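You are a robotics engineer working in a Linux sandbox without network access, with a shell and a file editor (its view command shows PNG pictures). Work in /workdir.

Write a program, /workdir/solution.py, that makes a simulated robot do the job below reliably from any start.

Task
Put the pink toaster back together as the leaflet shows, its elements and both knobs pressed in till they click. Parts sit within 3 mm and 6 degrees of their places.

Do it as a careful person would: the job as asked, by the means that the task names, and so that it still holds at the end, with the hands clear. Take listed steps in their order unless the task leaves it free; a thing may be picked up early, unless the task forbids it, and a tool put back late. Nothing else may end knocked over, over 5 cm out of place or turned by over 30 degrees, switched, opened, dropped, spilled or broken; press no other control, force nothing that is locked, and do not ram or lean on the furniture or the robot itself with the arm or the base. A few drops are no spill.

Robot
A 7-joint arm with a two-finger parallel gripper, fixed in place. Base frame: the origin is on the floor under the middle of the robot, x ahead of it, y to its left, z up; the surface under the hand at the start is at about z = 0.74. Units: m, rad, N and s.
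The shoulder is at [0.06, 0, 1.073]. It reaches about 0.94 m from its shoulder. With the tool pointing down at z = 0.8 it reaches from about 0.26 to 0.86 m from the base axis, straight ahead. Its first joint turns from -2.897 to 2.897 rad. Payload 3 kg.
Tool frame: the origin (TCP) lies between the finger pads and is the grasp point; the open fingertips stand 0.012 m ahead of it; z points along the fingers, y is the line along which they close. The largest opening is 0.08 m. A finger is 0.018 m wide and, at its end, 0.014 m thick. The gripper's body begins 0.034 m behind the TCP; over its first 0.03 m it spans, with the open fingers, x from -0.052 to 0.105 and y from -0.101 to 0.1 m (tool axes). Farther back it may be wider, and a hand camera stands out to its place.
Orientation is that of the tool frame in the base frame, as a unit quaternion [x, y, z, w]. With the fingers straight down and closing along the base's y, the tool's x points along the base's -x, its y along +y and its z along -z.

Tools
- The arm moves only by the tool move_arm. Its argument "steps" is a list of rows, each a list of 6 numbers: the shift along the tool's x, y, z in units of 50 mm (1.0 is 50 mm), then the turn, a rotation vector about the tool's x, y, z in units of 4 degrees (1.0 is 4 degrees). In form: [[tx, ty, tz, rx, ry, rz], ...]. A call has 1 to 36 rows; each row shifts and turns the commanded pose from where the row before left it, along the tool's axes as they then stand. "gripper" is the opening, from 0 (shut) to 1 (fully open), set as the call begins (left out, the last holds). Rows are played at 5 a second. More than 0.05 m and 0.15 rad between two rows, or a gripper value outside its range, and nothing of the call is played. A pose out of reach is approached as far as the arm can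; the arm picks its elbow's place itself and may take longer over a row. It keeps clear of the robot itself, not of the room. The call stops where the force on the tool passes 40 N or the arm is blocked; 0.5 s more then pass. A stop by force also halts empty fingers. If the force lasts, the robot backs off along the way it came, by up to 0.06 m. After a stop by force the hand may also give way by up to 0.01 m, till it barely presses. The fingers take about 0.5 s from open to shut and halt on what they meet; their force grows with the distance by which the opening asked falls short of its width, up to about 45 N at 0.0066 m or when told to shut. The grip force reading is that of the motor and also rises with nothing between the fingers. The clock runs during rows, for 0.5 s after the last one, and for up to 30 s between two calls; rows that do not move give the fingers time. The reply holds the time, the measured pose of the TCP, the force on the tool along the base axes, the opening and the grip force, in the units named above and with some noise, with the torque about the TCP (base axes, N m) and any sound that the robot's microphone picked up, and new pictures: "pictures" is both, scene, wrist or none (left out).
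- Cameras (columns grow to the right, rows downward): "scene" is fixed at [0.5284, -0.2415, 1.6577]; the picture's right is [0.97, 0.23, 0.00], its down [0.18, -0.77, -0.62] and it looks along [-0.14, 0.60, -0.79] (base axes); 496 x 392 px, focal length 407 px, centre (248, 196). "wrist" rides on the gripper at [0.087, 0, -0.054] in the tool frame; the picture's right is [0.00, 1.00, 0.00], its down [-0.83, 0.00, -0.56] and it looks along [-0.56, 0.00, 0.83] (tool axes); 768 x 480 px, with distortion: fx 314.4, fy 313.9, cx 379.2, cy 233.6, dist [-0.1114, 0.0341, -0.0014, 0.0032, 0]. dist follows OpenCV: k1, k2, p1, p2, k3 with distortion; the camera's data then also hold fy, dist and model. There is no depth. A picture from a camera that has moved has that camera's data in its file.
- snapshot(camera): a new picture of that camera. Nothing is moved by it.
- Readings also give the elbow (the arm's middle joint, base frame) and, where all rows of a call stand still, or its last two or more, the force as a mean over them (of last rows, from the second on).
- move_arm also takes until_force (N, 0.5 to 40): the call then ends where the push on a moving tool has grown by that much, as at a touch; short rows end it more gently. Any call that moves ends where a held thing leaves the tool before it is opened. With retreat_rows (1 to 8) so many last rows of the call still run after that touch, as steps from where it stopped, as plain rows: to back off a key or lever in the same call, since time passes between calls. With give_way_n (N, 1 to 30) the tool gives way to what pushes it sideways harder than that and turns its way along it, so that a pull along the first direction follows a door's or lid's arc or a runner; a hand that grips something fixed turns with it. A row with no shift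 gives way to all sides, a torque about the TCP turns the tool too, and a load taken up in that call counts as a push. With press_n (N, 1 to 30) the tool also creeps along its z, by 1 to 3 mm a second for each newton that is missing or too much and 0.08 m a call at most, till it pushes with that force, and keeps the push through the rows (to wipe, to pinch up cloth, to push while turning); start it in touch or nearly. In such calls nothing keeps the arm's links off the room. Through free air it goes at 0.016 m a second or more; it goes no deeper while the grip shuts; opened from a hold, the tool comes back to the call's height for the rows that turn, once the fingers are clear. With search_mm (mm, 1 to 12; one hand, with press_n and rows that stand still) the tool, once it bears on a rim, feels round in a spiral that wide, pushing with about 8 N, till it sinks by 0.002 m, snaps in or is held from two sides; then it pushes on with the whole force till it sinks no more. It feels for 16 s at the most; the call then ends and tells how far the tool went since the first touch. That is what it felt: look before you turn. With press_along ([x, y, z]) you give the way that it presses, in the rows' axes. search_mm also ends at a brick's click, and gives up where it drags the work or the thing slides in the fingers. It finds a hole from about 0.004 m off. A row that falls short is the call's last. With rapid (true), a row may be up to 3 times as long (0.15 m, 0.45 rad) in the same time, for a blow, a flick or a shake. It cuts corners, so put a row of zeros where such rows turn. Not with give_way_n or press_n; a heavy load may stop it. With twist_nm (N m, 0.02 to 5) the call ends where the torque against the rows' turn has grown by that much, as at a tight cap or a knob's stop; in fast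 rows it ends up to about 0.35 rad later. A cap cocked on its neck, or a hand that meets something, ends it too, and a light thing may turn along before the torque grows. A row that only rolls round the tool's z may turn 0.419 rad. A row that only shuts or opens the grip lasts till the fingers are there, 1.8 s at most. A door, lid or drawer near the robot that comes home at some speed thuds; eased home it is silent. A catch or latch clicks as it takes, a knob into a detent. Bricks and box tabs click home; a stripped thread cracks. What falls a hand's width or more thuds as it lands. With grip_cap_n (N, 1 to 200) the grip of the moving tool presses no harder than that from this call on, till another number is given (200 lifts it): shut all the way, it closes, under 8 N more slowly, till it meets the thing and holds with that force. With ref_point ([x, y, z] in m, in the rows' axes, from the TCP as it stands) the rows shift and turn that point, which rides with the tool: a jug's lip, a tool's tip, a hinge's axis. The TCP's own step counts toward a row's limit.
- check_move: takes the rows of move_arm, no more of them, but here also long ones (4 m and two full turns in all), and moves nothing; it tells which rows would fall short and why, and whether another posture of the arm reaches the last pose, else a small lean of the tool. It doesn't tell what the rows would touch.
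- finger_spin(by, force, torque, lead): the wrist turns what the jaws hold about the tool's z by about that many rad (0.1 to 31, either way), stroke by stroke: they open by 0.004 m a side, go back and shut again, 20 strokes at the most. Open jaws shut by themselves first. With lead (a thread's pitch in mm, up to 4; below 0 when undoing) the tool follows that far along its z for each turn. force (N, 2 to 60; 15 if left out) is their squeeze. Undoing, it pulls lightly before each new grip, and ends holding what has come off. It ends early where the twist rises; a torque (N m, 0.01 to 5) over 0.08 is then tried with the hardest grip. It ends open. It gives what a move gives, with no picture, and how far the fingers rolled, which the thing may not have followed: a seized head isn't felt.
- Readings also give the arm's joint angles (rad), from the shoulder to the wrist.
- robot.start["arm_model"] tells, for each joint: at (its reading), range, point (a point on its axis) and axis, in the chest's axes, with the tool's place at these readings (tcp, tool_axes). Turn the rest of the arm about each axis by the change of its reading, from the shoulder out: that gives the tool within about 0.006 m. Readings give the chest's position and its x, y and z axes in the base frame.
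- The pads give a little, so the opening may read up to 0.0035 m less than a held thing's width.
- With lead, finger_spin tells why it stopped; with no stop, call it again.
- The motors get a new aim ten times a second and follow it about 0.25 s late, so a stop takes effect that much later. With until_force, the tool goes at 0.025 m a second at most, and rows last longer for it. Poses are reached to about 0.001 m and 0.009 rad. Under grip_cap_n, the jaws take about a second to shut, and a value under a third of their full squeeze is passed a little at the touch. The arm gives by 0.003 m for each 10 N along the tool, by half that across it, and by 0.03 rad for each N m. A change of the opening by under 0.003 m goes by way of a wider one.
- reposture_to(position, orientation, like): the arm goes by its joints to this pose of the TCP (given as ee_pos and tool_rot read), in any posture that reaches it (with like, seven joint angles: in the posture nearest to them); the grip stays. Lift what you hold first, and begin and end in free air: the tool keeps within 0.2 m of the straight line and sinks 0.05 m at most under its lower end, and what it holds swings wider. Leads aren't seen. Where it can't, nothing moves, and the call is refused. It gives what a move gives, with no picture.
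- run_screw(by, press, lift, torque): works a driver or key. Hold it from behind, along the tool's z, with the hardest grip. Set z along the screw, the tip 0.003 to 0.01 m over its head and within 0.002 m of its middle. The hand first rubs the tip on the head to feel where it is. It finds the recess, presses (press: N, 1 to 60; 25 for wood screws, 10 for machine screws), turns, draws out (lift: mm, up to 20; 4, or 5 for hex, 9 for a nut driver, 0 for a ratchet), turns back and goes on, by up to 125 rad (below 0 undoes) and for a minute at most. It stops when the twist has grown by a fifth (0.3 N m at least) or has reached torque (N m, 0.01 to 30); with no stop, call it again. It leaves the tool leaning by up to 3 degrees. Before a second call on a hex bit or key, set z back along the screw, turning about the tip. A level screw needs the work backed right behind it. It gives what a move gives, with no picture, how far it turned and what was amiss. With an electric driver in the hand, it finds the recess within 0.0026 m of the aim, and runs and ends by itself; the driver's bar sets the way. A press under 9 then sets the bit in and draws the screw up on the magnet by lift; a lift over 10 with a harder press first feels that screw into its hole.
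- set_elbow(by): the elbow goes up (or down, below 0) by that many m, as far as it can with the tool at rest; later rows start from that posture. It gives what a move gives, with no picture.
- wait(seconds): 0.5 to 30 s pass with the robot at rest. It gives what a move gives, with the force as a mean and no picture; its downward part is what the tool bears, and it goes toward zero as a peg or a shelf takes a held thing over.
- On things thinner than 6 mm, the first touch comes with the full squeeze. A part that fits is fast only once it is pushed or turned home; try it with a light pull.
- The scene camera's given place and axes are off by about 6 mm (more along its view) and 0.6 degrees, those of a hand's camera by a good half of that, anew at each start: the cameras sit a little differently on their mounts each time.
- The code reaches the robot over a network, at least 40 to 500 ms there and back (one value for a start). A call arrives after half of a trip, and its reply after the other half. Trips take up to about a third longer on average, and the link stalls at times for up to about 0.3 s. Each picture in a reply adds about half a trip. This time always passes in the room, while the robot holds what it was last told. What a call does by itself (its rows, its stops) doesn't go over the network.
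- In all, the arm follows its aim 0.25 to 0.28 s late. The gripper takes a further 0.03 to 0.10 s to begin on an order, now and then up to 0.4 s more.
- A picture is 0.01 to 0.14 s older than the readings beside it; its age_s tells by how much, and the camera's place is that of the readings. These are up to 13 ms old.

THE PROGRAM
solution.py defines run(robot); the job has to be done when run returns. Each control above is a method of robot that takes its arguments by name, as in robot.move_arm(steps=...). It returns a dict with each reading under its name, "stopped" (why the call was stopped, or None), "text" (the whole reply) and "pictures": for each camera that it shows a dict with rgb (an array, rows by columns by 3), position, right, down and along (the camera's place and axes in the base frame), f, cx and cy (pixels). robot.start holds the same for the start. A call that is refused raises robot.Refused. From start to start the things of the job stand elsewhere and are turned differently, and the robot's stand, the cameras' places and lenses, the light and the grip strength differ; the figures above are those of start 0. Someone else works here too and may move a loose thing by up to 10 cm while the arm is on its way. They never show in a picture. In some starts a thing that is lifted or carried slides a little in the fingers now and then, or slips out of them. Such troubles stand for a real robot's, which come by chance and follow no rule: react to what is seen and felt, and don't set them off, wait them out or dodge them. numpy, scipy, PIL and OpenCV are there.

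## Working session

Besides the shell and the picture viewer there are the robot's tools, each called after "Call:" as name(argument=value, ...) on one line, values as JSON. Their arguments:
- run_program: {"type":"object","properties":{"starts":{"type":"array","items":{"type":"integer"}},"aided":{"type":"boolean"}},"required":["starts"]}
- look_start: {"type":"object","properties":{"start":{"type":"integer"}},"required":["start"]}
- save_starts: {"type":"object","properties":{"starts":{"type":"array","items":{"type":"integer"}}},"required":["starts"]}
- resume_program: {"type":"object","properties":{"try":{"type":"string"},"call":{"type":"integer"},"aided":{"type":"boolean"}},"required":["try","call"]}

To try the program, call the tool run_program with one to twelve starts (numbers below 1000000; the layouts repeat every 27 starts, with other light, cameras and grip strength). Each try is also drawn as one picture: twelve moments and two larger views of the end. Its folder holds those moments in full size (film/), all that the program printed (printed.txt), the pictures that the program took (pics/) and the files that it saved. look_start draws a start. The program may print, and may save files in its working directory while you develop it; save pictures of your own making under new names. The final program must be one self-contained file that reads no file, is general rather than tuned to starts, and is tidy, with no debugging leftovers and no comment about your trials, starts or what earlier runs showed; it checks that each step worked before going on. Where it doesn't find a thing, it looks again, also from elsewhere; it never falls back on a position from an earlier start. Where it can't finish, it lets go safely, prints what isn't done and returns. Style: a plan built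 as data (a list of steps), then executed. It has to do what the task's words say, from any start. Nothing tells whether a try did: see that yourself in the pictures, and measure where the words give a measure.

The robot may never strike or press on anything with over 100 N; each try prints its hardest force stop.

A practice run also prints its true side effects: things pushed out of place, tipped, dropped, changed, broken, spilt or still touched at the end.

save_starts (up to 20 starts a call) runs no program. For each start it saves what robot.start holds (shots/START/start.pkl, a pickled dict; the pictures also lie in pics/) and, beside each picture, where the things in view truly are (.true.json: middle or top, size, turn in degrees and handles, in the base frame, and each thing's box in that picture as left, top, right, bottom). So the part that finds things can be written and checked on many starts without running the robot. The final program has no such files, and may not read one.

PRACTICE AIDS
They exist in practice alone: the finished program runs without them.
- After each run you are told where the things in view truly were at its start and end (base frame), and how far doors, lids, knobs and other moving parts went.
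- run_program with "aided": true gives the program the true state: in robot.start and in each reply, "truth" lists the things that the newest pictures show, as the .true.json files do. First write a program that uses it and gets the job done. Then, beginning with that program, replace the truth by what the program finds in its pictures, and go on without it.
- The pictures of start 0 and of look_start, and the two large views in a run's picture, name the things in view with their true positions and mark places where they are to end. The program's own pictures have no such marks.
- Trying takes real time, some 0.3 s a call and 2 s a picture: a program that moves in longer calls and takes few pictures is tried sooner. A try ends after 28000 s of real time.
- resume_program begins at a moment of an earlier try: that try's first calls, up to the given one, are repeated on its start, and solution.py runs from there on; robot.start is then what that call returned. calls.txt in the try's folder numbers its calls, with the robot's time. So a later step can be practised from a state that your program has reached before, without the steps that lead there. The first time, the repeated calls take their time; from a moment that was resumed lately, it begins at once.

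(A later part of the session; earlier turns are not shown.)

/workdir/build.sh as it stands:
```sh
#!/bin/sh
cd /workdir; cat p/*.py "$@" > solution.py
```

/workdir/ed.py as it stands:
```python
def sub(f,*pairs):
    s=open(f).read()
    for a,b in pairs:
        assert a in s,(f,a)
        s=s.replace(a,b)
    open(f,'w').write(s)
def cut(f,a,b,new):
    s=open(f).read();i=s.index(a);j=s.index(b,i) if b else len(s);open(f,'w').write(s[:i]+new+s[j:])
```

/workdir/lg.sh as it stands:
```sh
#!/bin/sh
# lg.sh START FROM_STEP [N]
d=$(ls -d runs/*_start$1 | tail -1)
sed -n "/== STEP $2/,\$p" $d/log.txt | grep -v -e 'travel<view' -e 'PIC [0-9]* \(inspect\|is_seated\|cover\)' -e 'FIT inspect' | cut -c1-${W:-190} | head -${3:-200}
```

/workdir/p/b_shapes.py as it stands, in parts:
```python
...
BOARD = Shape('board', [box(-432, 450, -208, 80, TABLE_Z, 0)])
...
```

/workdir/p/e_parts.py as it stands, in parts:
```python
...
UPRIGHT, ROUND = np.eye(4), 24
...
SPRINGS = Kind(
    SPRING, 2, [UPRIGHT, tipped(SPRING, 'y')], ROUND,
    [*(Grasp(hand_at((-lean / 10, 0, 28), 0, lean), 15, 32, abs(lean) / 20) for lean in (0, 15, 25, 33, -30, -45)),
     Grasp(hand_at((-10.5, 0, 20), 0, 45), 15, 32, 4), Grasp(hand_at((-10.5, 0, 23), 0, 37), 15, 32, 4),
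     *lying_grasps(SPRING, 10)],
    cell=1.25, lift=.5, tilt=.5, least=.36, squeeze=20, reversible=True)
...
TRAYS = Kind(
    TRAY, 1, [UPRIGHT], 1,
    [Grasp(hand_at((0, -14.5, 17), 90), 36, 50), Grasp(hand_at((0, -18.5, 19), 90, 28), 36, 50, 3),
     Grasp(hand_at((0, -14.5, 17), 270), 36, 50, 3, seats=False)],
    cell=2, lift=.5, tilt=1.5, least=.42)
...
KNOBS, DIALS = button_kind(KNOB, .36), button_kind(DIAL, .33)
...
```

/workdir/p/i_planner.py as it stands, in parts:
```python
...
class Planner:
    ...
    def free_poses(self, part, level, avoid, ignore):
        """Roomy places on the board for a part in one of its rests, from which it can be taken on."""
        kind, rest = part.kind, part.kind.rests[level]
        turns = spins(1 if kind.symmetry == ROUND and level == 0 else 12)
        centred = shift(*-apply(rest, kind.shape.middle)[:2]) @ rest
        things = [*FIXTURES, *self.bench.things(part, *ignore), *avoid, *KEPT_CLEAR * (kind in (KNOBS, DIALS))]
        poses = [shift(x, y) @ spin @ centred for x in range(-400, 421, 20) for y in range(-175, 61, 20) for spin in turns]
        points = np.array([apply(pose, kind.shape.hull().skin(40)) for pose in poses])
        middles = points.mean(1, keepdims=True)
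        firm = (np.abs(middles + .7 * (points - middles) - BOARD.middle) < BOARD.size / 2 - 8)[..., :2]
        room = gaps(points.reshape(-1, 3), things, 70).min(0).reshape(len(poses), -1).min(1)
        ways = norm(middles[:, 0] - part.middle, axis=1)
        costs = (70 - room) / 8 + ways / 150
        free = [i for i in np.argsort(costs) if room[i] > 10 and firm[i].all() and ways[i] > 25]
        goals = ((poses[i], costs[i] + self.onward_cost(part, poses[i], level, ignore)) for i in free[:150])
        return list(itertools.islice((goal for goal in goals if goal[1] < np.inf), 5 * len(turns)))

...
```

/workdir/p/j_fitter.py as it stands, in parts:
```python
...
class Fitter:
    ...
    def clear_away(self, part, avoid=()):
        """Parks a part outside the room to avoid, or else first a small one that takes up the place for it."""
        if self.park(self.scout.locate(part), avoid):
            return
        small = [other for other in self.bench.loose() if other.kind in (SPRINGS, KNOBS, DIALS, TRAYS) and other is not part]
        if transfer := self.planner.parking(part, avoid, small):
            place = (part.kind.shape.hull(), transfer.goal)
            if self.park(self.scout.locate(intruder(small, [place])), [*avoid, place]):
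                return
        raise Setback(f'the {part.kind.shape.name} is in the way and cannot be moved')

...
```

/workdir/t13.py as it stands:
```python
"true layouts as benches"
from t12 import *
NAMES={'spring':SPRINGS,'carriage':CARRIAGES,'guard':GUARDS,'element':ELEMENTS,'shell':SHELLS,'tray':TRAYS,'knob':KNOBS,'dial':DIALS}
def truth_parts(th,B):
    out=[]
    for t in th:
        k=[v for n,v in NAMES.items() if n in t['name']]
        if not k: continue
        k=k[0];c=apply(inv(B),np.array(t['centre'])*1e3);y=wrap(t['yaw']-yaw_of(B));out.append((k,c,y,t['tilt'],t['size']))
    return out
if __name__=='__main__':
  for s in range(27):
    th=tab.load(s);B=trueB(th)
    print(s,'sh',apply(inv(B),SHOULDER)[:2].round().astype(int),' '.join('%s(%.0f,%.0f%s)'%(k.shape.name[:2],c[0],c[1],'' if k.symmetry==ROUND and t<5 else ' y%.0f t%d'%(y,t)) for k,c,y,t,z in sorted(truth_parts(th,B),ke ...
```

```bash
cd /workdir; cat > /tmp/e.py <<'E'
from ed import *
sub('p/j_fitter.py',("other.kind in (SPRINGS, KNOBS, DIALS, TRAYS) and","other.kind.symmetry == ROUND and"))
sub('p/i_planner.py',("""        middles = points.mean(1, keepdims=True)
        firm = (np.abs(middles + .7 * (points - middles) - BOARD.middle) < BOARD.size / 2 - 8)[..., :2]
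""","""        overhang = (np.abs(points - BOARD.middle) - BOARD.size / 2)[..., :2].max((1, 2)).clip(0)
"""),("ways = norm(middles[:, 0] - part.middle, axis=1)","ways = norm(points.mean(1) - part.middle, axis=1)"),
("costs = (70 - room) / 8 + ways / 150","costs = (70 - room) / 8 + ways / 150 + overhang / 12"),("room[i] > 10 and firm[i].all() and ways","room[i] > 10 and ways"))
E
python3 /tmp/e.py; export OMP_NUM_THREADS=1 OPENBLAS_NUM_THREADS=1; (timeout 570 python3 t17.py 0 1 8 12 14 17 20 > o1.txt 2>&1 & timeout 570 python3 t17.py 3 23 5 6 13 22 25 26 > o2.txt 2>&1; wait); sort -n o1.txt o2.txt | cut -c1-520
```

```text
0 40s PARK shell [-312    6  127] h180 l0>[  80 -155  127] h180 l0 | PARK dial [ -58 -187   16] h162 l0>[-140 -175   16] h165 l0 | PARK knob [-181  105    6] h116 l-0>[-240  -15   18] h300 l-0
1 69s PARK knob [ -23 -185   16] h164 l0>[-140 -175   16] h180 l0 | PARK shell [-302    6  127] h180 l20>[  70 -155  127] h180 l20 | PARK spring [-279  101    6] h268 l-30>[-315   22   18] h150 l30 | PARK dial [-126   97    4] h96 l0>[-240    5   16] h180 l0 | PARK guard [523 -20  17] h157 l-45>[ 404 -175   57] h-0 l45 | PARK guard [ 420 -139   82] h90 l-45>[-180  -95   74] h90 l45
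3 23s PARK shell [-282    6  127] h180 l20>[ 155 -149  127] h240 l20 | PARK dial [  17 -177   18] h166 l27>[-220  -20   18] h90 l27 | dial [-220  -20   18] h90 l27>[-116  -22   48] h0 l27 c4,9
5 32s PARK shell [-282    6  127] h180 l20>[ 110 -155  127] h180 l20
6 26s PARK shell [-302    6  127] h180 l20>[  90 -155  127] h180 l20
8 34s PARK guard [507 -33  17] h76 l34>[ 144 -175   57] h180 l-56 | PARK guard [ 170 -175  107] h180 l45>[ -40 -165  107] h90 l45 | PARK guard [ -76 -155   82] h180 l-45>[ -20 -135   74] h180 l45 | PARK knob [  75 -174   16] h179 l0>[ 160 -175   16] h150 l0
12 39s PARK guard [ 500 -129   17] h80 l0>[ 120 -175   29] h0 l0 | PARK guard [ 100 -175   29] h180 l-45>[ 132 -189   82] h60 l45 | PARK guard [ 109 -157   82] h150 l-45>[  83 -185   74] h30 l45 | PARK knob [ -35 -173   16] h140 l0>[-280    5   16] h180 l0
13 23s PARK guard [506 -12  17] h79 l34>[ 132 -189   82] h240 l-56 | PARK guard [ 171 -193   82] h150 l45>[ 100 -175   74] h180 l-45 | PARK dial [ -19 -201   16] h169 l0>[-240    5   16] h180 l0
14 61s PARK knob [  38 -192   16] h152 l0>[-120 -175   16] h165 l0 | PARK shell [-302    6  127] h180 l20>[  70 -175  127] h180 l20
17 48s PARK shell [-312    6  127] h180 l0>[-380   25  127] h180 l0
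20 27s PARK guard [506 -56  17] h43 l34>[  20 -159   82] h90 l-56 | PARK guard [ -16 -175   82] h180 l-45>[  20 -175   74] h180 l45
22 57s PARK guard [ 512 -106   17] h58 l20>[ 120 -175   29] h0 l20 | PARK guard [ 100 -175   29] h0 l34>[  60 -159   82] h90 l-56 | PARK guard [  96 -175   82] h180 l45>[  20 -175   74] h180 l-45
23 37s PARK shell [-302    6  127] h180 l20>[-350    5  127] h180 l20 | PARK knob [  81 -187   16] h176 l0>[ 160 -175   16] h165 l0
25 47s PARK shell [-302    6  127] h180 l20>[  70 -155  127] h180 l20
26 74s PARK shell [-302    6  127] h180 l20>[ 110 -155  127] h180 l20 | PARK guard [ 494 -120   17] h76 l0>[-240   20   29] h90 l0 | PARK guard [-240   25   29] h270 l-45>[-224   25   82] h180 l45 | PARK guard [-240  -11   82] h270 l-45>[-260    5   74] h180 l45 | PARK knob [ -36 -201   16] h165 l0>[-120 -175   16] h180 l0
```

```bash
cd /workdir
./build.sh d/spy.py; python3 -c "import ast;ast.parse(open('solution.py').read())"
```

```text
(no output)
```

Call:
run_program(starts=[272,291,277,270,278,284], aided=true)

```text
start 272: the program ran to its end; ended at 1003 s after 642 calls; force stops 0; side effects: none; picture: runs/016_start272/film.png
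truly, at the start (base frame, m): copper spring middle [0.614, 0.391, 0.767], turned 87.0 degrees; copper spring middle [0.445, 0.263, 0.767], turned 38.0 degrees; bread carriage middle [0.475, -0.082, 0.773], turned -90.0 degrees; wire guard middle [0.615, -0.11, 0.79], turned 0.0 degrees; wire guard middle [0.615, -0.18, 0.79], turned 0.0 degrees; pink toaster shell middle [0.633, 0.545, 0.817], turned -90.0 degrees; crumb tray middle [0.495, 0.567, 0.762], turned 0.0 degrees; heating element middle [0.615, 0.043, 0.801], turned 0.0 degrees; heating element middle [0.615, 0.0, 0.801], turned 0.0 degrees; heating element middle [0.615, -0.043, 0.801], turned 0.0 degrees; red lever knob middle [0.429, 0.358, 0.762], turned -172.0 degrees; cream dial middle [0.499, 0.082, 0.761], turned 74.0 degrees; toaster parts board middle [0.562, 0.225, 0.754], turned -90.0 degrees; toaster base middle [0.62, 0.233, 0.81], turned -90.0 degrees
truly, at the end (base frame, m): copper spring middle [0.648, 0.132, 0.805], turned 12.0 degrees; copper spring middle [0.606, 0.132, 0.805], turned -21.0 degrees; bread carriage middle [0.627, 0.17, 0.832], turned -90.0 degrees; wire guard middle [0.649, 0.218, 0.82], turned 90.0 degrees; wire guard middle [0.607, 0.218, 0.82], turned 90.0 degrees; pink toaster shell middle [0.633, 0.545, 0.817], turned -90.0 degrees; crumb tray middle [0.495, 0.567, 0.762], turned 0.0 degrees; heating element middle [0.627, 0.222, 0.832], turned 90.0 degrees; heating element middle [0.669, 0.222, 0.832], turned 90.0 degrees; heating element middle [0.615, -0.04, 0.801], turned 0.0 degrees; red lever knob middle [0.429, 0.358, 0.762], turned -172.0 degrees; cream dial middle [0.499, 0.082, 0.761], turned 74.0 degrees; toaster leaflet middle [0.815, -0.085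, 0.873], turned -90.0 degrees; toaster parts board middle [0.562, 0.225, 0.754], turned -90.0 degrees; toaster base middle [0.62, 0.233, 0.81], turned -90.0 degrees
truly, parts that move: top dresser drawer slides from 0 (shut) to 475 (open) mm: 0 at the start, 0 to 0 on the way, 0 at the end
carriage: the fingers met something beside the carriage
front element: the element is not where it was
front element: the fingers did not close on the element
front element: the element is not where it was
front element: the element has been moved
front element: the element is not where it was
front element: the fingers did not close on the element
front element: the fingers did not close on the element
front element: the fingers did not close on the element
front element: the element slipped out of the fingers
front element: the element is not where it was
Not done: front element, shell, crumb tray, lever knob, dial

start 291: the program ran to its end; ended at 1110 s after 685 calls; force stops 1, the hardest at 40 N; side effects: none; picture: runs/016_start291/film.png
truly, at the start (base frame, m): copper spring middle [0.337, 0.764, 0.767], turned -139.0 degrees; copper spring middle [0.229, 0.597, 0.767], turned 35.0 degrees; bread carriage middle [0.535, 0.278, 0.773], turned -45.0 degrees; wire guard middle [0.654, 0.357, 0.79], turned 45.0 degrees; wire guard middle [0.704, 0.307, 0.79], turned 45.0 degrees; pink toaster shell middle [0.204, 0.833, 0.817], turned -45.0 degrees; crumb tray middle [0.091, 0.751, 0.762], turned 45.0 degrees; heating element middle [0.546, 0.465, 0.801], turned 45.0 degrees; heating element middle [0.577, 0.435, 0.801], turned 45.0 degrees; heating element middle [0.607, 0.404, 0.801], turned 45.0 degrees; red lever knob middle [0.188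, 0.571, 0.762], turned 50.0 degrees; cream dial middle [0.231, 0.655, 0.761], turned -45.0 degrees; toaster parts board middle [0.38, 0.556, 0.754], turned -45.0 degrees; toaster base middle [0.416, 0.603, 0.81], turned -45.0 degrees
truly, at the end (base frame, m): copper spring middle [0.477, 0.522, 0.805], turned -168.0 degrees; bread carriage middle [0.465, 0.564, 0.832], turned -45.0 degrees; wire guard middle [0.446, 0.612, 0.82], turned 135.0 degrees; wire guard middle [0.416, 0.583, 0.82], turned 135.0 degrees; pink toaster shell middle [0.194, 0.864, 0.817], turned -51.0 degrees; crumb tray middle [0.091, 0.751, 0.762], turned 45.0 degrees; heating element middle [0.428, 0.6, 0.832], turned 135.0 degrees; heating element middle [0.458, 0.63, 0.832], turned 135.0 degrees; heating element middle [0.398, 0.571, 0.832], turned 135.0 degrees; red lever knob middle [0.188, 0.571, 0.762], turned 50.0 degrees; cream dial middle [0.231, 0.656, 0.761], turned -45.0 degrees; toaster base middle [0.416, 0.603, 0.81], turned -45.0 degrees; toaster parts board middle [0.38, 0.556, 0.754], turned -45.0 degrees
truly, parts that move: top dresser drawer slides from 0 (shut) to 475 (open) mm: 0 at the start, 0 to 0 on the way, 0 at the end
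front spring: the arm stopped: the pose is out of reach
front spring: the arm stopped: the pose is out of reach
front spring: the arm stopped: stopped in row 2: the force on the tool passed its limit at 40 N (the readings are from after the stop); the commanded pose is now the measured one
front spring: the arm stopped: the pose is out of reach
front spring: the arm stopped: the pose is out of reach
front spring: the shell has been moved
shell: the arm stopped: the pose is out of reach
shell: the arm stopped: the pose is out of reach
shell: the arm stopped: the pose is out of reach
shell: the arm stopped: the pose is out of reach
shell: the arm stopped: the pose is out of reach
shell: the arm stopped: the pose is out of reach
shell: the arm stopped: the pose is out of reach
shell: the arm stopped: the pose is out of reach
shell: the arm stopped: the pose is out of reach
shell: the arm stopped: the pose is out of reach
Not done: shell, crumb tray, lever knob, dial

start 277: the program ran to its end; ended at 918 s after 411 calls; force stops 0; side effects: none; picture: runs/016_start277/film.png
truly, at the start (base frame, m): copper spring middle [0.199, 0.619, 0.767], turned -112.0 degrees; copper spring middle [0.078, 0.554, 0.767], turned 133.0 degrees; bread carriage middle [0.429, 0.172, 0.773], turned -45.0 degrees; wire guard middle [0.666, 0.134, 0.778], turned -140.0 degrees; wire guard middle [0.598, 0.202, 0.79], turned 45.0 degrees; pink toaster shell middle [0.098, 0.727, 0.817], turned -45.0 degrees; crumb tray middle [-0.016, 0.645, 0.762], turned 45.0 degrees; heating element middle [0.44, 0.359, 0.801], turned 45.0 degrees; heating element middle [0.47, 0.329, 0.801], turned 45.0 degrees; heating element middle [0.501, 0.298, 0.801], turned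 45.0 degrees; red lever knob middle [0.378, 0.579, 0.75], turned 6.0 degrees; cream dial middle [0.149, 0.395, 0.761], turned -10.0 degrees; toaster base middle [0.309, 0.497, 0.81], turned -45.0 degrees; toaster parts board middle [0.274, 0.45, 0.754], turned -45.0 degrees
truly, at the end (base frame, m): bread carriage middle [0.358, 0.457, 0.832], turned -45.0 degrees; wire guard middle [0.689, 0.108, 0.753], turned -140.0 degrees; wire guard middle [0.597, 0.202, 0.79], turned 45.0 degrees; pink toaster shell middle [0.098, 0.727, 0.817], turned -45.0 degrees; crumb tray middle [-0.016, 0.645, 0.762], turned 45.0 degrees; heating element middle [0.469, 0.33, 0.801], turned 45.0 degrees; heating element middle [0.5, 0.299, 0.801], turned 45.0 degrees; red lever knob middle [0.089, 0.479, 0.762], turned -84.0 degrees; cream dial middle [0.149, 0.395, 0.761], turned -10.0 degrees; toaster leaflet middle [0.672, 0.42, 0.873], turned -45.0 degrees; cooling rack middle [0.919, -0.141, 0.923], turned 135.0 degrees
truly, parts that move: top dresser drawer slides from 0 (shut) to 475 (open) mm: 0 at the start, 0 to 0 on the way, 0 at the end
back guard: the fingers did not close on the guard
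back guard: the fingers did not close on the guard
back guard: the fingers did not close on the guard
back guard: the guard slipped out of the fingers
back guard: there is no way to take the guard
back guard: there is no way to take the guard
back guard: there is no way to take the guard
back guard: there is no way to take the guard
back guard: there is no way to take the guard
Not done: back guard, front guard, middle element, back element, front element, shell, crumb tray, lever knob, dial

start 270: the program ran to its end; ended at 3797 s after 1804 calls; force stops 0; side effects: none; picture: runs/016_start270/film.png
truly, at the start (base frame, m): copper spring middle [0.284, 0.753, 0.755], turned 110.0 degrees; copper spring middle [0.214, 0.562, 0.767], turned 152.0 degrees; bread carriage middle [0.5, 0.172, 0.773], turned -45.0 degrees; wire guard middle [0.619, 0.251, 0.79], turned 45.0 degrees; wire guard middle [0.727, 0.146, 0.778], turned 78.0 degrees; pink toaster shell middle [0.168, 0.727, 0.817], turned -45.0 degrees; crumb tray middle [0.055, 0.645, 0.762], turned 45.0 degrees; heating element middle [0.511, 0.359, 0.801], turned 45.0 degrees; heating element middle [0.541, 0.329, 0.801], turned 45.0 degrees; heating element middle [0.572, 0.298, 0.801], turned 45.0 degrees; red lever knob middle [0.331, 0.706, 0.753], turned -19.0 degrees; cream dial middle [0.211, 0.411, 0.761], turned 27.0 degrees
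truly, at the end (base frame, m): copper spring middle [0.441, 0.417, 0.805], turned -84.0 degrees; bread carriage middle [0.429, 0.457, 0.832], turned -45.0 degrees; wire guard middle [0.411, 0.506, 0.82], turned 135.0 degrees; wire guard middle [0.727, 0.146, 0.778], turned 78.0 degrees; pink toaster shell middle [0.331, 0.335, 0.817], turned -45.0 degrees; crumb tray middle [0.055, 0.645, 0.762], turned 45.0 degrees; heating element middle [0.509, 0.361, 0.801], turned 45.0 degrees; heating element middle [0.539, 0.331, 0.801], turned 45.0 degrees; heating element middle [0.57, 0.3, 0.801], turned 45.0 degrees; red lever knob middle [0.331, 0.706, 0.753], turned -19.0 degrees; cream dial middle [0.211, 0.411, 0.761], turned 27.0 degrees; toaster parts board middle [0.344, 0.45, 0.754], turned -45.0 degrees; toaster base middle [0.38, 0.497, 0.81], turned -45.0 degrees
truly, parts that move: pink mailer left front ear turns from 90 (shut) to 0 (open) degrees: 0.5 at the start, 0.5 to 0.5 on the way, 0.5 at the end; pink mailer right front ear turns from 90 (shut) to 0 (open) degrees: -0.1 at the start, -0.1 to -0.1 on the way, -0.1 at the end; pink mailer front wall turns from 90 (shut) to 0 (open) degrees: -0.1 at the start, -0.1 to -0.1 on the way, -0.1 at the end; top dresser drawer slides from 0 (shut) to 475 (open) mm: 0 at the start, 0 to 0 on the way, 0 at the end
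front guard: the arm stopped: stopped in row 10: the arm was blocked (forearm on something outside); the commanded pose is now the measured one
front guard: no guard is to be seen
front guard: the arm stopped: the pose is out of reach
front guard: the arm stopped: stopped in row 4: the arm was blocked (forearm on something outside); the commanded pose is now the measured one
front guard: the arm stopped: stopped in row 7: the arm was blocked (forearm on something outside); the commanded pose is now the measured one
front guard: the arm stopped: stopped in row 9: the arm was blocked; the commanded pose is now the measured one
front guard: no guard is to be seen
front guard: no guard is to be seen
front guard: no guard is to be seen
front guard: no guard is to be seen
Not done: front guard, middle element, back element, front element, shell, crumb tray, lever knob, dial

start 278: the program ran to its end; ended at 1375 s after 828 calls; force stops 0; side effects: none; picture: runs/016_start278/film.png
truly, at the start (base frame, m): copper spring middle [0.463, 0.447, 0.767], turned 168.0 degrees; copper spring middle [0.4, 0.335, 0.767], turned -82.0 degrees; bread carriage middle [0.425, -0.032, 0.773], turned -90.0 degrees; wire guard middle [0.565, -0.06, 0.79], turned 0.0 degrees; wire guard middle [0.539, -0.223, 0.753], turned 166.0 degrees; pink toaster shell middle [0.583, 0.595, 0.817], turned -90.0 degrees; crumb tray middle [0.445, 0.617, 0.762], turned 0.0 degrees; heating element middle [0.565, 0.093, 0.801], turned 0.0 degrees; heating element middle [0.565, 0.05, 0.801], turned 0.0 degrees; heating element middle [0.565, 0.007, 0.801], turned 0.0 degrees; red lever knob middle [0.403, 0.208, 0.762], turned 149.0 degrees; cream dial middle [0.408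, 0.437, 0.761], turned -85.0 degrees; toaster parts board middle [0.512, 0.275, 0.754], turned -90.0 degrees; toaster base middle [0.57, 0.283, 0.81], turned -90.0 degrees
truly, at the end (base frame, m): bread carriage middle [0.577, 0.22, 0.832], turned -90.0 degrees; pink toaster shell middle [0.578, 0.259, 0.847], turned -90.0 degrees; crumb tray middle [0.556, 0.261, 0.77], turned -90.0 degrees; red lever knob middle [0.422, 0.104, 0.762], turned 116.0 degrees; cream dial middle [0.408, 0.437, 0.761], turned -85.0 degrees; toaster parts board middle [0.512, 0.275, 0.754], turned -90.0 degrees; toaster base middle [0.57, 0.282, 0.81], turned -90.0 degrees; toaster leaflet middle [0.765, -0.035, 0.873], turned -90.0 degrees
truly, parts that move: top dresser drawer slides from 0 (shut) to 475 (open) mm: 0 at the start, 0 to 0 on the way, 0 at the end; pink mailer front wall turns from 90 (shut) to 0 (open) degrees: -0.1 at the start, -0.1 to -0.1 on the way, -0.1 at the end; pink mailer left front ear turns from 90 (shut) to 0 (open) degrees: -0 at the start, -0 to -0 on the way, -0 at the end; pink mailer right front ear turns from 90 (shut) to 0 (open) degrees: -0 at the start, -0 to -0 on the way, -0 at the end
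front guard: the arm stopped: stopped in row 36: the arm was blocked (forearm on something outside); the commanded pose is now the measured one
crumb tray: the tray is not where it was
lever knob: the arm stopped: the pose is out of reach
lever knob: the arm stopped: the pose is out of reach
lever knob: the arm stopped: the pose is out of reach
lever knob: the arm stopped: the pose is out of reach
lever knob: the arm stopped: the pose is out of reach
lever knob: the arm stopped: the pose is out of reach
lever knob: the arm stopped: the pose is out of reach
Not done: lever knob, dial

start 284: the program ran to its end; ended at 1832 s after 1008 calls; force stops 0; side effects: none; picture: runs/016_start284/film.png
truly, at the start (base frame, m): copper spring middle [0.205, 0.602, 0.767], turned 166.0 degrees; bread carriage middle [0.571, 0.242, 0.773], turned -45.0 degrees; wire guard middle [0.799, 0.201, 0.778], turned -174.0 degrees; wire guard middle [0.739, 0.272, 0.79], turned 45.0 degrees; pink toaster shell middle [0.239, 0.798, 0.817], turned -45.0 degrees; crumb tray middle [0.126, 0.716, 0.762], turned 45.0 degrees; heating element middle [0.582, 0.43, 0.801], turned 45.0 degrees; heating element middle [0.612, 0.399, 0.801], turned 45.0 degrees; heating element middle [0.642, 0.369, 0.801], turned 45.0 degrees; red lever knob middle [0.347, 0.411, 0.762], turned -148.0 degrees; cream dial middle [0.149, 0.589, 0.761], turned 47.0 degrees
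truly, at the end (base frame, m): copper spring middle [0.542, 0.516, 0.805], turned 128.0 degrees; bread carriage middle [0.571, 0.242, 0.773], turned -45.0 degrees; wire guard middle [0.799, 0.201, 0.778], turned -174.0 degrees; wire guard middle [0.739, 0.272, 0.79], turned 45.0 degrees; pink toaster shell middle [0.239, 0.798, 0.817], turned -45.0 degrees; crumb tray middle [0.126, 0.716, 0.762], turned 45.0 degrees; heating element middle [0.581, 0.43, 0.801], turned 45.0 degrees; heating element middle [0.612, 0.399, 0.801], turned 45.0 degrees; heating element middle [0.642, 0.369, 0.801], turned 45.0 degrees; red lever knob middle [0.347, 0.411, 0.762], turned -148.0 degrees; cream dial middle [0.149, 0.589, 0.761], turned 47.0 degrees
truly, parts that move: top dresser drawer slides from 0 (shut) to 475 (open) mm: 0 at the start, 0 to 0 on the way, 0 at the end; pink mailer left front ear turns from 90 (shut) to 0 (open) degrees: 0 at the start, 0 to 0 on the way, 0 at the end; pink mailer front wall turns from 90 (shut) to 0 (open) degrees: -0 at the start, -0 to -0 on the way, -0 at the end; pink mailer right front ear turns from 90 (shut) to 0 (open) degrees: -0.1 at the start, -0.1 to -0.1 on the way, -0.1 at the end
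front spring: the spring is not where it was
front spring: the arm stopped: stopped in row 8: the arm was blocked (forearm on something outside); the commanded pose is now the measured one
front spring: the arm stopped: stopped in row 20: the arm was blocked (forearm on something outside); the commanded pose is now the measured one
front spring: the arm stopped: stopped in row 8: the arm was blocked (forearm on something outside); the commanded pose is now the measured one
front spring: the arm stopped: stopped in row 19: the arm was blocked (forearm on something outside); the commanded pose is now the measured one
front spring: the arm stopped: stopped in row 7: the arm was blocked (forearm on something outside); the commanded pose is now the measured one
front spring: the arm stopped: stopped in row 6: the arm was blocked (forearm on something outside); the commanded pose is now the measured one
front spring: no spring is to be seen
front spring: no spring is to be seen
front spring: the arm stopped: stopped in row 13: the arm was blocked (forearm on something outside); the commanded pose is now the measured one
Not done: front spring, carriage, back guard, front guard, middle element, back element, front element, shell, crumb tray, lever knob, dial
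```

```bash
cd /workdir; echo ---272; grep -n -B7 -A1 'beside the carriage' runs/016_start272/log.txt | cut -c1-170; W=170 ./lg.sh 272 'front element' 14 ; grep -h 'INSPECT.*element\|FIT.*element' runs/016_start272/log.txt | head -8; echo ---291; grep -v 'PIC\|FIT\|travel<view' runs/016_start291/log.txt | sed -n '/== STEP front spring/,$p' | head -24 | cut -c1-170
```

```text
---272
121-132 t257 travel<take [354.6 -168.6 71. ] h90 l0 e[0.7 -1.7 -0.7] F[0 0 -1] w36.0
122-133 PIC 33 verify
123-SHOWS True 0.61 carriage [316 -152 21] y-0 t1 true+[0.3 -0.7 0.6] y0 t0 d [-0.1 -0.7 0.1]
124-134 t258 take<insert [354.5 -168.6 71.1] h90 l0 F[0 0 0] w36.0
125-135 t260 settle<take [353.8 -166.4 52.2] h90 l1 e[-0.1 0.5 1.5] F[0 0 0] w36.0
126-136 t262 creep<take [354.6 -165.8 33.9] h90 l1 e[0.7 0.9 6.7] F[1 -1 4] w36.2 stopped in row 6: TOUCH
127-137 t263 creep<take [354.5 -165.1 34.6] h90 l0 e[0.6 1.6 7.4] F[2 -2 5] w36.2 stopped in row 2: TOUCH
128:!! carriage: the fingers met something beside the carriage
129-138 t264 recover<complete [352.7 -166.5 82.9] h90 l0 e[-1.8 -1.4 -1.7] F[0 -1 0] w36.0
== STEP front element cpu 115 wall 649
INSPECT False element [448 -59 38] y90 t0 true+[-172.4 46.1 12. ] y90 t7
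INSPECT False element [446 10 52] y90 t2 true+[-170.5 -22.4 -1.9] y90 t7
INSPECT True element [454 -60 50] y90 t8 true+[-179.2 47.6 -0.1] y90 t7
SURVEY shell [-312 6 66] | element [12 0 80] | element [12 42 80] | guard [16 21 68] | guard [16 -21 68] | carriage [64 0 80] | tray [-333 -132 10] | knob [-124 -198 10] 
!! front element: the element is not where it was
313 t512 recover<complete [444.7 -56.6 240.2] h90 l6 e[-0.9 0.5 -0.5] F[0 0 -1] w79.7
INSPECT True element [449 -94 48] y90 t3 true+[-173.5 81.9 2. ] y90 t7
PLAN element seat 1 g0 [450 -97 93] h90 l3 -> [12 -42 125] h180 l0
322 t524 travel<take [449. -95.3 137.5] h90 l3 e[-0.8 1.3 -0.6] F[0 0 0] w15.8
323 PIC 69 verify
SHOWS True 0.49 element [449 -94 48] y90 t3 true+[-173.5 81.9 2. ] y90 t7 d [-0. -0. 0.]
324 t526 take<insert [449. -95.2 137.6] h90 l3 F[-1 0 0] w15.8
325 t527 settle<take [449.5 -97.2 117. ] h90 l3 e[-0.3 -0.6 -0.1] F[1 1 0] w15.8
FIT inspect 0.33 element [421 -30 37] y90 t8 true+[-144. 17.2 12.7] y90 t3 d [-7.4 -7.8 0.4]
INSPECT True element [448 -59 38] y90 t0 true+[-170.4 46.1 12. ] y90 t3
FIT inspect 0.47 element [189 -12 50] y90 t5 true+[0.8 -0.5 0. ] y90 t6 d [-0.3 -0.5 -0. ]
INSPECT True element [189 -12 50] y90 t5 true+[0.7 -0.4 -0.5] y90 t6
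FIT inspect 0.48 element [232 -12 49] y90 t6 true+[0.3 -1. 0.6] y90 t6 d [0.6 -0.3 -0.2]
INSPECT True element [232 -12 49] y90 t6 true+[0.3 -1. 0.6] y90 t6
FIT inspect 0.23 element [451 -61 38] y90 t4 true+[-175.9 48.5 11.8] y90 t7 d [0.4 -4.4 0.3]
INSPECT False element [448 -59 38] y90 t0 true+[-172.4 46.1 12. ] y90 t7
---291
== STEP front spring cpu 70 wall 275
INSPECT True spring [-169 52 15] y0 t0 true+[0.1 -0.1 0.9] y-94 t0
PLAN spring seat 1 None
PLAN spring park 5 None
PLAN spring park 18 None
PLAN spring seat 1 ['dial'] None
PLAN spring park 5 ['dial'] None
PLAN spring park 18 ['dial'] None
PLAN spring seat 1 ['knob'] None
PLAN spring park 5 ['knob'] None
PLAN spring park 22 ['knob'] None
PLAN spring seat 1 ['tray'] None
PLAN spring park 5 ['tray'] None
PLAN spring park 14 ['tray'] None
PLAN spring seat 1 ['shell'] g1 [-168 51 28] h150 l15 -> [103 -22 92] h135 l15
INSPECT True shell [-311 6 65] y-0 t1 true+[-0.3 0.9 0.4] y-0 t0
PLAN shell park 60 g5 [-302 6 128] h180 l19 -> [10 -155 127] h180 l20
95 t211 travel<take [-300.7 5.3 174.2] h180 l19 e[1.2 -1. 1.6] F[0 0 0] w26.1
SHOWS True 0.64 shell [-311 6 65] y-0 t1 true+[-0.3 0.9 0.4] y-0 t0 d [-0.2 1.5 -0. ]
97 t212 take<park [-300.6 5.2 174. ] h180 l19 F[0 0 0] w26.1
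98 t214 settle<take [-303.3 7.1 151.5] h180 l19 e[-1.4 0.8 -0.1] F[0 0 0] w26.1
99 t215 settle<take [-301.5 7.1 150.9] h180 l19 e[-0.1 1.1 -0.6] F[0 0 0] w26.1
100 t216 settle<take [-302.5 5.9 150.1] h180 l19 e[-0.8 0.2 -1.2] F[-1 0 0] w26.1
101 t217 settle<take [-301.7 6.7 150.2] h180 l19 e[-0.2 0.7 -0.8] F[1 0 -1] w26.1
```

```bash
cd /workdir; grep -v 'PIC\|FIT\|travel<view\|PLAN.*None' runs/016_start291/log.txt | sed -n '/^101 t217/,/== STEP carriage/p' | grep -B3 '!!' | cut -c1-200 | head -24; echo; grep -v 'PIC\|FIT' runs/016_start291/log.txt | sed -n '/== STEP shell/,$p' | head -12 | cut -c1-200;  echo --- 278;  W=170 ./lg.sh 278 'crumb tray' 100 | grep -v 'settle\|PIC' | head -60
```

```text
103 t220 grip<take [-302.4 6.4 127.1] h180 l19 F[0 -1 1] w15.9
104 t222 take<park [-301.7 5.9 145.2] h180 l19 e[0.5 -0.3 -1.6] F[0 0 -3] w15.9
105 t223 travel<set_down [-299.6 4.3 226.4] h180 l19 e[-309.1 159.3 74.8] F[0 -1 -3] w15.9 the pose is out of reach
!! front spring: the arm stopped: the pose is out of reach
--
138 t290 grip<take [-302.2 3.7 127.3] h180 l19 F[1 0 0] w15.9
139 t291 take<park [-302.4 3.9 146. ] h179 l19 e[-0.1 -0. -1.1] F[0 1 -4] w15.9
140 t293 travel<set_down [-300.5 1.7 239. ] h179 l19 e[-310.4 156.7 87.1] F[0 0 -4] w15.9 the pose is out of reach
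!! front spring: the arm stopped: the pose is out of reach
--
145 t301 let_go<set_down [-302.5 4.9 127.8] h180 l19 e[-0.3 0.4 0.3] F[0 0 -2] w15.9
146 t302 grip<let_go [-301.8 4.5 127.5] h180 l19 F[0 0 0] w24.8
147 t304 let_go<set_down [-302.5 4.5 168.3] h180 l19 e[-0.4 -0.1 0.7] F[0 0 0] w24.8
!! front spring: the arm stopped: stopped in row 2: the force on the tool passed its limit at 40 N (the readings are from after the stop); the commanded pose is now the measured one
--
174 t366 grip<take [-303.9 3.5 126.5] h180 l19 F[1 0 0] w16.0
175 t367 take<park [-303.5 2.6 146.9] h180 l19 e[-0.1 -1. -0. ] F[0 0 -3] w16.0
176 t369 travel<set_down [-301.8 1.6 226.5] h180 l20 e[-310.4 156.6 75.4] F[0 1 -3] w16.0 the pose is out of reach
!! front spring: the arm stopped: the pose is out of reach
--
206 t429 grip<take [-300.9 4. 127.7] h180 l19 F[0 1 0] w15.7
207 t430 take<park [-302. 4.6 147.1] h180 l19 e[-1.1 0.5 -0.5] F[0 0 -2] w15.7
208 t432 travel<set_down [-300.5 2.5 229.4] h180 l19 e[-310.2 157.5 77. ] F[0 1 -3] w15.7 the pose is out of reach
!! front spring: the arm stopped: the pose is out of reach

== STEP shell cpu 240 wall 1038
452 t786 travel<view [-207.8 -58. 235.1] h150 l21 e[2.6 -0.4 0.5] F[0 0 0] w80.1
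455 t790 travel<view [-337.9 -130.8 234.4] h90 l21 e[-0.4 -0. -0.2] F[0 0 0] w80.1
INSPECT True shell [-337 16 65] y-1 t1 true+[0.2 0.1 0.7] y-0 t0
PLAN shell seat 1 g7 [-303 16 128] h179 l26 -> [58 0 157] h180 l27
459 t795 travel<take [-301.7 17. 172.5] h179 l26 e[1.3 0.6 -0.1] F[0 0 0] w25.9
SHOWS True 0.62 shell [-337 16 65] y-1 t1 true+[0.2 0.1 0.7] y-0 t0 d [0. 0.5 0.2]
461 t797 take<insert [-301.7 17. 172.4] h179 l26 F[0 0 0] w25.9
462 t798 settle<take [-303.2 16.7 152.6] h179 l26 e[-0.1 0.3 1. ] F[0 0 0] w25.9
463 t800 creep<take [-304.1 16.8 128.6] h179 l26 e[-1.1 0.3 0.7] F[1 -1 0] w25.9
464 t801 grip<take [-304.1 16.8 128.7] h179 l26 F[0 -1 0] w16.1
465 t803 take<insert [-303.5 16.6 148.6] h179 l26 e[0.1 -0. 0.3] F[-1 0 -2] w16.1
--- 278
== STEP crumb tray cpu 126 wall 911
INSPECT True knob [76 -174 10] y-0 t0 true+[0.1 -0.5 0.4] y-121 t0
INSPECT True knob [76 -174 10] y-0 t0 true+[-0. -0.5 0.5] y-121 t0
PLAN knob park 5 g2 [76 -174 16] h180 l0 -> [160 -175 16] h150 l0
406 t749 travel<take [74. -173.1 58.4] h179 l0 e[-1.6 0.8 -2.4] F[-1 0 -1] w42.2
SHOWS True 0.62 knob [76 -174 10] y-0 t0 true+[-0. -0.5 0.5] y-121 t0 d [-0.5 -0. -0.4]
408 t751 take<park [74. -173.1 58.4] h179 l0 F[0 0 0] w42.2
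414 t760 creep<take [76.3 -174.1 17.3] h179 l0 e[0.9 -0.6 1. ] F[0 0 0] w42.2
415 t761 grip<take [76.5 -174. 17.4] h180 l0 F[0 0 0] w24.9
416 t763 take<park [75.6 -174.2 38.2] h180 l0 e[-0.3 -0.4 1.3] F[0 0 0] w24.9
417 t767 travel<set_down [160.4 -173.3 43.3] h150 l-0 e[-0.4 2.1 0.7] F[0 0 -1] w24.9
418 t768 creep<set_down [160.9 -174.5 23.6] h150 l-0 e[0.2 0.3 -0.2] F[-1 1 -1] w24.9
419 t771 creep<set_down [161. -175.3 17.1] h150 l-0 e[0.3 -0.6 3.4] F[0 0 1] w24.9 stopped in row 7: TOUCH
420 t772 creep<set_down [161.2 -175.5 17.1] h150 l-0 e[0.5 -0.8 3.4] F[0 1 0] w24.9 stopped in row 3: TOUCH
421 t774 let_go<set_down [161.1 -175.4 17.1] h150 l-0 e[-0.1 0.1 0. ] F[1 0 0] w24.9
422 t775 grip<let_go [161.1 -175.4 17.1] h150 l-0 F[0 0 0] w34.1
423 t777 let_go<set_down [162.4 -175.5 57.3] h150 l-0 e[1.3 -0.1 0.2] F[0 0 0] w34.1
INSPECT True knob [160 -175 10] y150 t0 true+[0.1 -0.6 0.7] y-151 t0
INSPECT True dial [-153 -169 9] y0 t0 true+[0. -0.2 0.3] y5 t0
INSPECT True tray [-333 -132 10] y90 t0 true+[-0.6 -0.3 0.5] y90 t0
PLAN tray seat 1 g0 [-273 -132 17] h180 l0 -> [23 -118 26] h90 l0
444 t814 travel<take [-274.4 -130.2 61.8] h180 l0 e[-1. 2.1 0.2] F[0 0 -1] w50.1
SHOWS False 0.12 tray [-333 -132 10] y90 t0 true+[23.4 72.7 0.5] y89 t0 d [-2.3 -0.7 -0.1]
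INSPECT False tray [-333 -132 10] y90 t0 true+[23.4 72.7 0.5] y89 t0
SURVEY shell [23 0 95] | element [12 42 80] | element [12 -42 80] | element [12 0 80] | guard [16 21 68] | guard [16 -21 68] | carriage [64 0 80] | knob [160 -175 10] | d
!! crumb tray: the tray is not where it was
461 t841 recover<complete [-373.7 -211.4 224.1] h150 l6 e[-1.2 -1.4 -0.1] F[0 0 0] w80.0
INSPECT True knob [160 -175 10] y150 t0 true+[0.1 -0.7 0.4] y-151 t0
INSPECT True dial [-153 -169 9] y1 t0 true+[0.1 -0.1 0.1] y5 t0
INSPECT True tray [-309 -60 9] y89 t1 true+[-0.7 -0.1 0.9] y89 t0
PLAN tray seat 1 g0 [-249 -61 16] h179 l1 -> [23 -118 26] h90 l0
482 t880 travel<take [-250.3 -60.6 59.5] h178 l1 e[-1. 0.4 -1.1] F[0 0 0] w50.1
SHOWS True 0.44 tray [-309 -60 9] y89 t1 true+[-0.7 -0.1 0.9] y89 t0 d [0.6 0. -0.1]
484 t882 take<insert [-250.2 -60.6 59.6] h178 l1 F[0 0 0] w50.1
486 t885 creep<take [-249.5 -61.3 15.3] h178 l1 e[-0.4 -0.4 -0.3] F[1 0 0] w50.1
487 t887 grip<take [-249.4 -61.1 15.1] h178 l0 F[0 0 0] w36.0
488 t889 take<insert [-248.8 -61.4 36.2] h178 l0 e[0.5 -0.4 0.8] F[0 0 -1] w36.0
489 t895 travel<insert [26.9 -216.9 23.3] h90 l-0 e[3.5 -0. -2.2] F[0 0 -2] w36.0
493 t900 creep<advance [22.5 -195.9 25.6] h90 l-0 e[-0.5 0.2 0.5] F[0 0 -1] w36.0
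496 t904 creep<advance [23.3 -185.1 24.3] h90 l-0 e[-0.6 1.7 -1.2] F[0 1 0] w36.1
497 t909 creep<advance [22.7 -117. 24.5] h90 l-0 e[-1. 0.1 -0.6] F[1 0 -1] w36.0
498 t910 let_go<insert [22.5 -116.5 24.3] h90 l-0 e[-0.2 0.5 -0.2] F[2 0 0] w36.0
499 t912 grip<let_go [22.5 -116.5 24.3] h90 l-0 F[0 0 0] w44.5
500 t913 let_go<insert [22.9 -156.8 24.7] h90 l-0 e[0.2 0.1 0.3] F[-1 0 -1] w44.5
501 t917 push_home<<genexpr> [23.1 -147.3 23.8] h90 l21 e[-0.3 0.4 -0.2] F[0 0 0] w0.0
502 t921 creep<push_home [22.4 -98.9 24.5] h90 l21 e[-0.9 -3.3 0.6] F[1 -5 0] w0.0
503 t923 push_home<<genexpr> [23.5 -138.8 24.8] h90 l21 e[1. 0.1 0.3] F[1 0 -1] w0.0
SHOWS True 0.55 tray [23 -22 19] y0 t0 true+[-0.9 1.1 -0.7] y0 t0 d [-0.6 0.1 -0.5]
== STEP lever knob cpu 147 wall 1117
INSPECT True knob [160 -175 10] y150 t0 true+[0.3 -0.7 0.5] y-151 t0
PLAN knob seat 1 g0 [165 -177 18] h150 l27 -> [161 0 103] h180 l27
513 t937 travel<take [165.1 -176.9 64.1] h150 l27 e[0.5 0.2 1.3] F[0 0 0] w41.9
SHOWS True 0.61 knob [160 -175 10] y150 t0 true+[0.3 -0.7 0.5] y-151 t0 d [-0.6 0.4 -0.3]
515 t939 take<insert [165.1 -176.9 64.1] h150 l27 F[0 0 0] w41.9
517 t943 creep<take [163.1 -177.5 16. ] h150 l27 e[-1.3 -0.4 -1.6] F[0 0 0] w41.9
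518 t945 grip<take [163.2 -177.5 16.1] h150 l27 F[0 0 0] w24.9
519 t946 take<insert [163.2 -178.9 36. ] h150 l27 e[-0.6 -1.6 -0.8] F[0 -1 -1] w24.9
520 t950 travel<insert [162.4 -91.8 168.1] h164 l27 e[2.4 -91.8 -13.2] F[0 0 1] w24.9 the pose is out of reach
!! lever knob: the arm stopped: the pose is out of reach
521 t952 travel<set_down [162.8 -178.7 37.8] h150 l27 e[-0.9 -2.1 -3.3] F[0 0 -1] w24.9
```

```bash
cd /workdir; grep -n '^ *52[01]\b' runs/016_start278/calls.txt | cut -c1-400; grep -h 'short' runs/016_start*/log.txt | sed 's/[0-9.]\+/N/g' | sort | uniq -c | sort -rn | head; grep -h 'blocked' runs/016_start*/log.txt | cut -c1-230
```

```text
520:520 949.5 s move_arm
521:521 952.1 s move_arm
     16 short row N, N, N (row N: joint N, N, N at its end (N is at the shoulder); short by N m and N rad; another pos
     13 short row N, N, N (row N: joint N, N at its end (N is at the shoulder); short by N m and N rad; another post
     11 short row N, N (row N: joint N, N, N at its end (N is at the shoulder); short by N m and N rad; another post
     11 short row N, N (row N: joint N, N at its end (N is at the shoulder); short by N m and N rad; another posture
      6 short row N, N, N, N (row N: joint N, N at its end (N is at the shoulder); short by N m and N rad; another p
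      6 short row N, N (row N: the arm is stretched; short by N m and N rad; another posture of the arm reaches the
      5 short row N, N, N (row N: the arm is stretched; short by N m and N rad; another posture of the arm reaches t
      5 short row N (row N: joint N, N at its end (N is at the shoulder); short by N m and N rad; another posture of
      3 short row N, N, N (row N: joint N, N at its end (N is at the shoulder); short by N m and N rad; another postur
      3 short row N, N (row N: joint N, N, N at its end (N is at the shoulder); short by N m and N rad; another postur
374 t757 travel<view [-503.1 -266.5 197.6] h91 l7 e[8.4 13.6 -2.1] F[-2 -10 1] w79.8 [-0.719, -0.667, 2.51, 1.587, 0.321, 0.948, 0.934] stopped in row 10: the arm was blocked (forearm on something outside)
!! front guard: the arm stopped: stopped in row 10: the arm was blocked (forearm on something outside); the commanded pose is now the measured one
787 t1640 travel<view [-459.4 -188.8 195.7] h230 l-23 e[14.8 61.8 6.2] F[0 0 0] w79.8 [-0.747, -0.799, 2.405, 1.452, 0.126, 1.103, -1.482] stopped in row 4: the arm was blocked (forearm on something outside)
!! front guard: the arm stopped: stopped in row 4: the arm was blocked (forearm on something outside); the commanded pose is now the measured one
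912 t1904 travel<view [-480. -122.3 173.1] h270 l-49 e[2.2 2.1 0.3] F[-1 -2 2] w79.8 [-0.686, -0.902, 2.3, 1.646, -0.342, 0.438, -1.669] stopped in row 7: the arm was blocked (forearm on something outside)
!! front guard: the arm stopped: stopped in row 7: the arm was blocked (forearm on something outside); the commanded pose is now the measured one
913 t1905 recover<complete [-478.8 -122.2 175.3] h270 l-49 e[1.2 0.1 -47.8] F[-1 0 0] w79.8 [-0.682, -0.899, 2.297, 1.649, -0.344, 0.436, -1.669] stopped in row 2: the arm was blocked
982 t2046 travel<view [-453.7 -194.9 216.8] h90 l-11 e[26.8 5.5 3.3] F[-1 0 -1] w79.8 [-0.682, -1.014, 1.962, 1.342, 1.021, 1.536, 0.504] stopped in row 9: the arm was blocked
!! front guard: the arm stopped: stopped in row 9: the arm was blocked; the commanded pose is now the measured one
190 t362 travel<take [501.2 -59.7 69.4] h256 l-45 e[-0.9 -2.3 6.8] F[0 0 1] w80.2 [-1.735, 0.836, 1.04, 2.36, -2.793, 0.351, -1.223] stopped in row 36: the arm was blocked (forearm on something outside)
!! front guard: the arm stopped: stopped in row 36: the arm was blocked (forearm on something outside); the commanded pose is now the measured one
339 t634 travel<view [-338. -88.8 174.8] h258 l-49 e[118.8 89.2 1.4] F[0 0 1] w80.4 [2.253, 0.913, -0.901, 1.705, -0.29, 0.368, -1.717] stopped in row 8: the arm was blocked (forearm on something outside)
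!! front spring: the arm stopped: stopped in row 8: the arm was blocked (forearm on something outside); the commanded pose is now the measured one
372 t697 travel<view [-350.2 -207.3 176.9] h120 l2 e[83.2 17.9 3.9] F[1 -1 0] w80.4 [2.342, 0.763, -0.937, 1.696, 0.698, 1.007, -0.133] stopped in row 20: the arm was blocked (forearm on something outside)
!! front spring: the arm stopped: stopped in row 20: the arm was blocked (forearm on something outside); the commanded pose is now the measured one
399 t732 travel<view [-312.2 -68.6 173.4] h255 l-49 e[144.5 109.4 -0. ] F[0 0 0] w80.4 [2.255, 0.965, -0.955, 1.705, -0.15, 0.36, -1.81] stopped in row 8: the arm was blocked (forearm on something outside)
!! front spring: the arm stopped: stopped in row 8: the arm was blocked (forearm on something outside); the commanded pose is now the measured one
432 t796 travel<view [-323.8 -197.8 179.3] h119 l1 e[109.7 27.4 6.3] F[0 0 -1] w80.4 [2.379, 0.798, -1.035, 1.724, 0.775, 1.059, -0.209] stopped in row 19: the arm was blocked (forearm on something outside)
!! front spring: the arm stopped: stopped in row 19: the arm was blocked (forearm on something outside); the commanded pose is now the measured one
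459 t830 travel<view [-305.7 -55.6 172.9] h253 l-49 e[151. 122.4 -0.5] F[0 0 1] w80.4 [2.234, 1.0, -0.965, 1.665, -0.079, 0.386, -1.845] stopped in row 7: the arm was blocked (forearm on something outside)
!! front spring: the arm stopped: stopped in row 7: the arm was blocked (forearm on something outside); the commanded pose is now the measured one
498 t891 travel<view [-463.6 -158.5 190.8] h276 l-19 e[-31.9 26.2 17.8] F[0 0 0] w80.4 [2.162, 0.922, -0.724, 1.314, 0.436, 0.831, -2.541] stopped in row 6: the arm was blocked (forearm on something outside)
!! front spring: the arm stopped: stopped in row 6: the arm was blocked (forearm on something outside); the commanded pose is now the measured one
1007 t1830 travel<view [-382.7 -195.1 178.2] h130 l6 e[66.6 55.2 0.9] F[0 -1 1] w80.4 [-0.867, -0.787, 2.285, 1.606, 0.693, 0.962, -0.278] stopped in row 13: the arm was blocked (forearm on something outside)
!! front spring: the arm stopped: stopped in row 13: the arm was blocked (forearm on something outside); the commanded pose is now the measured one
```

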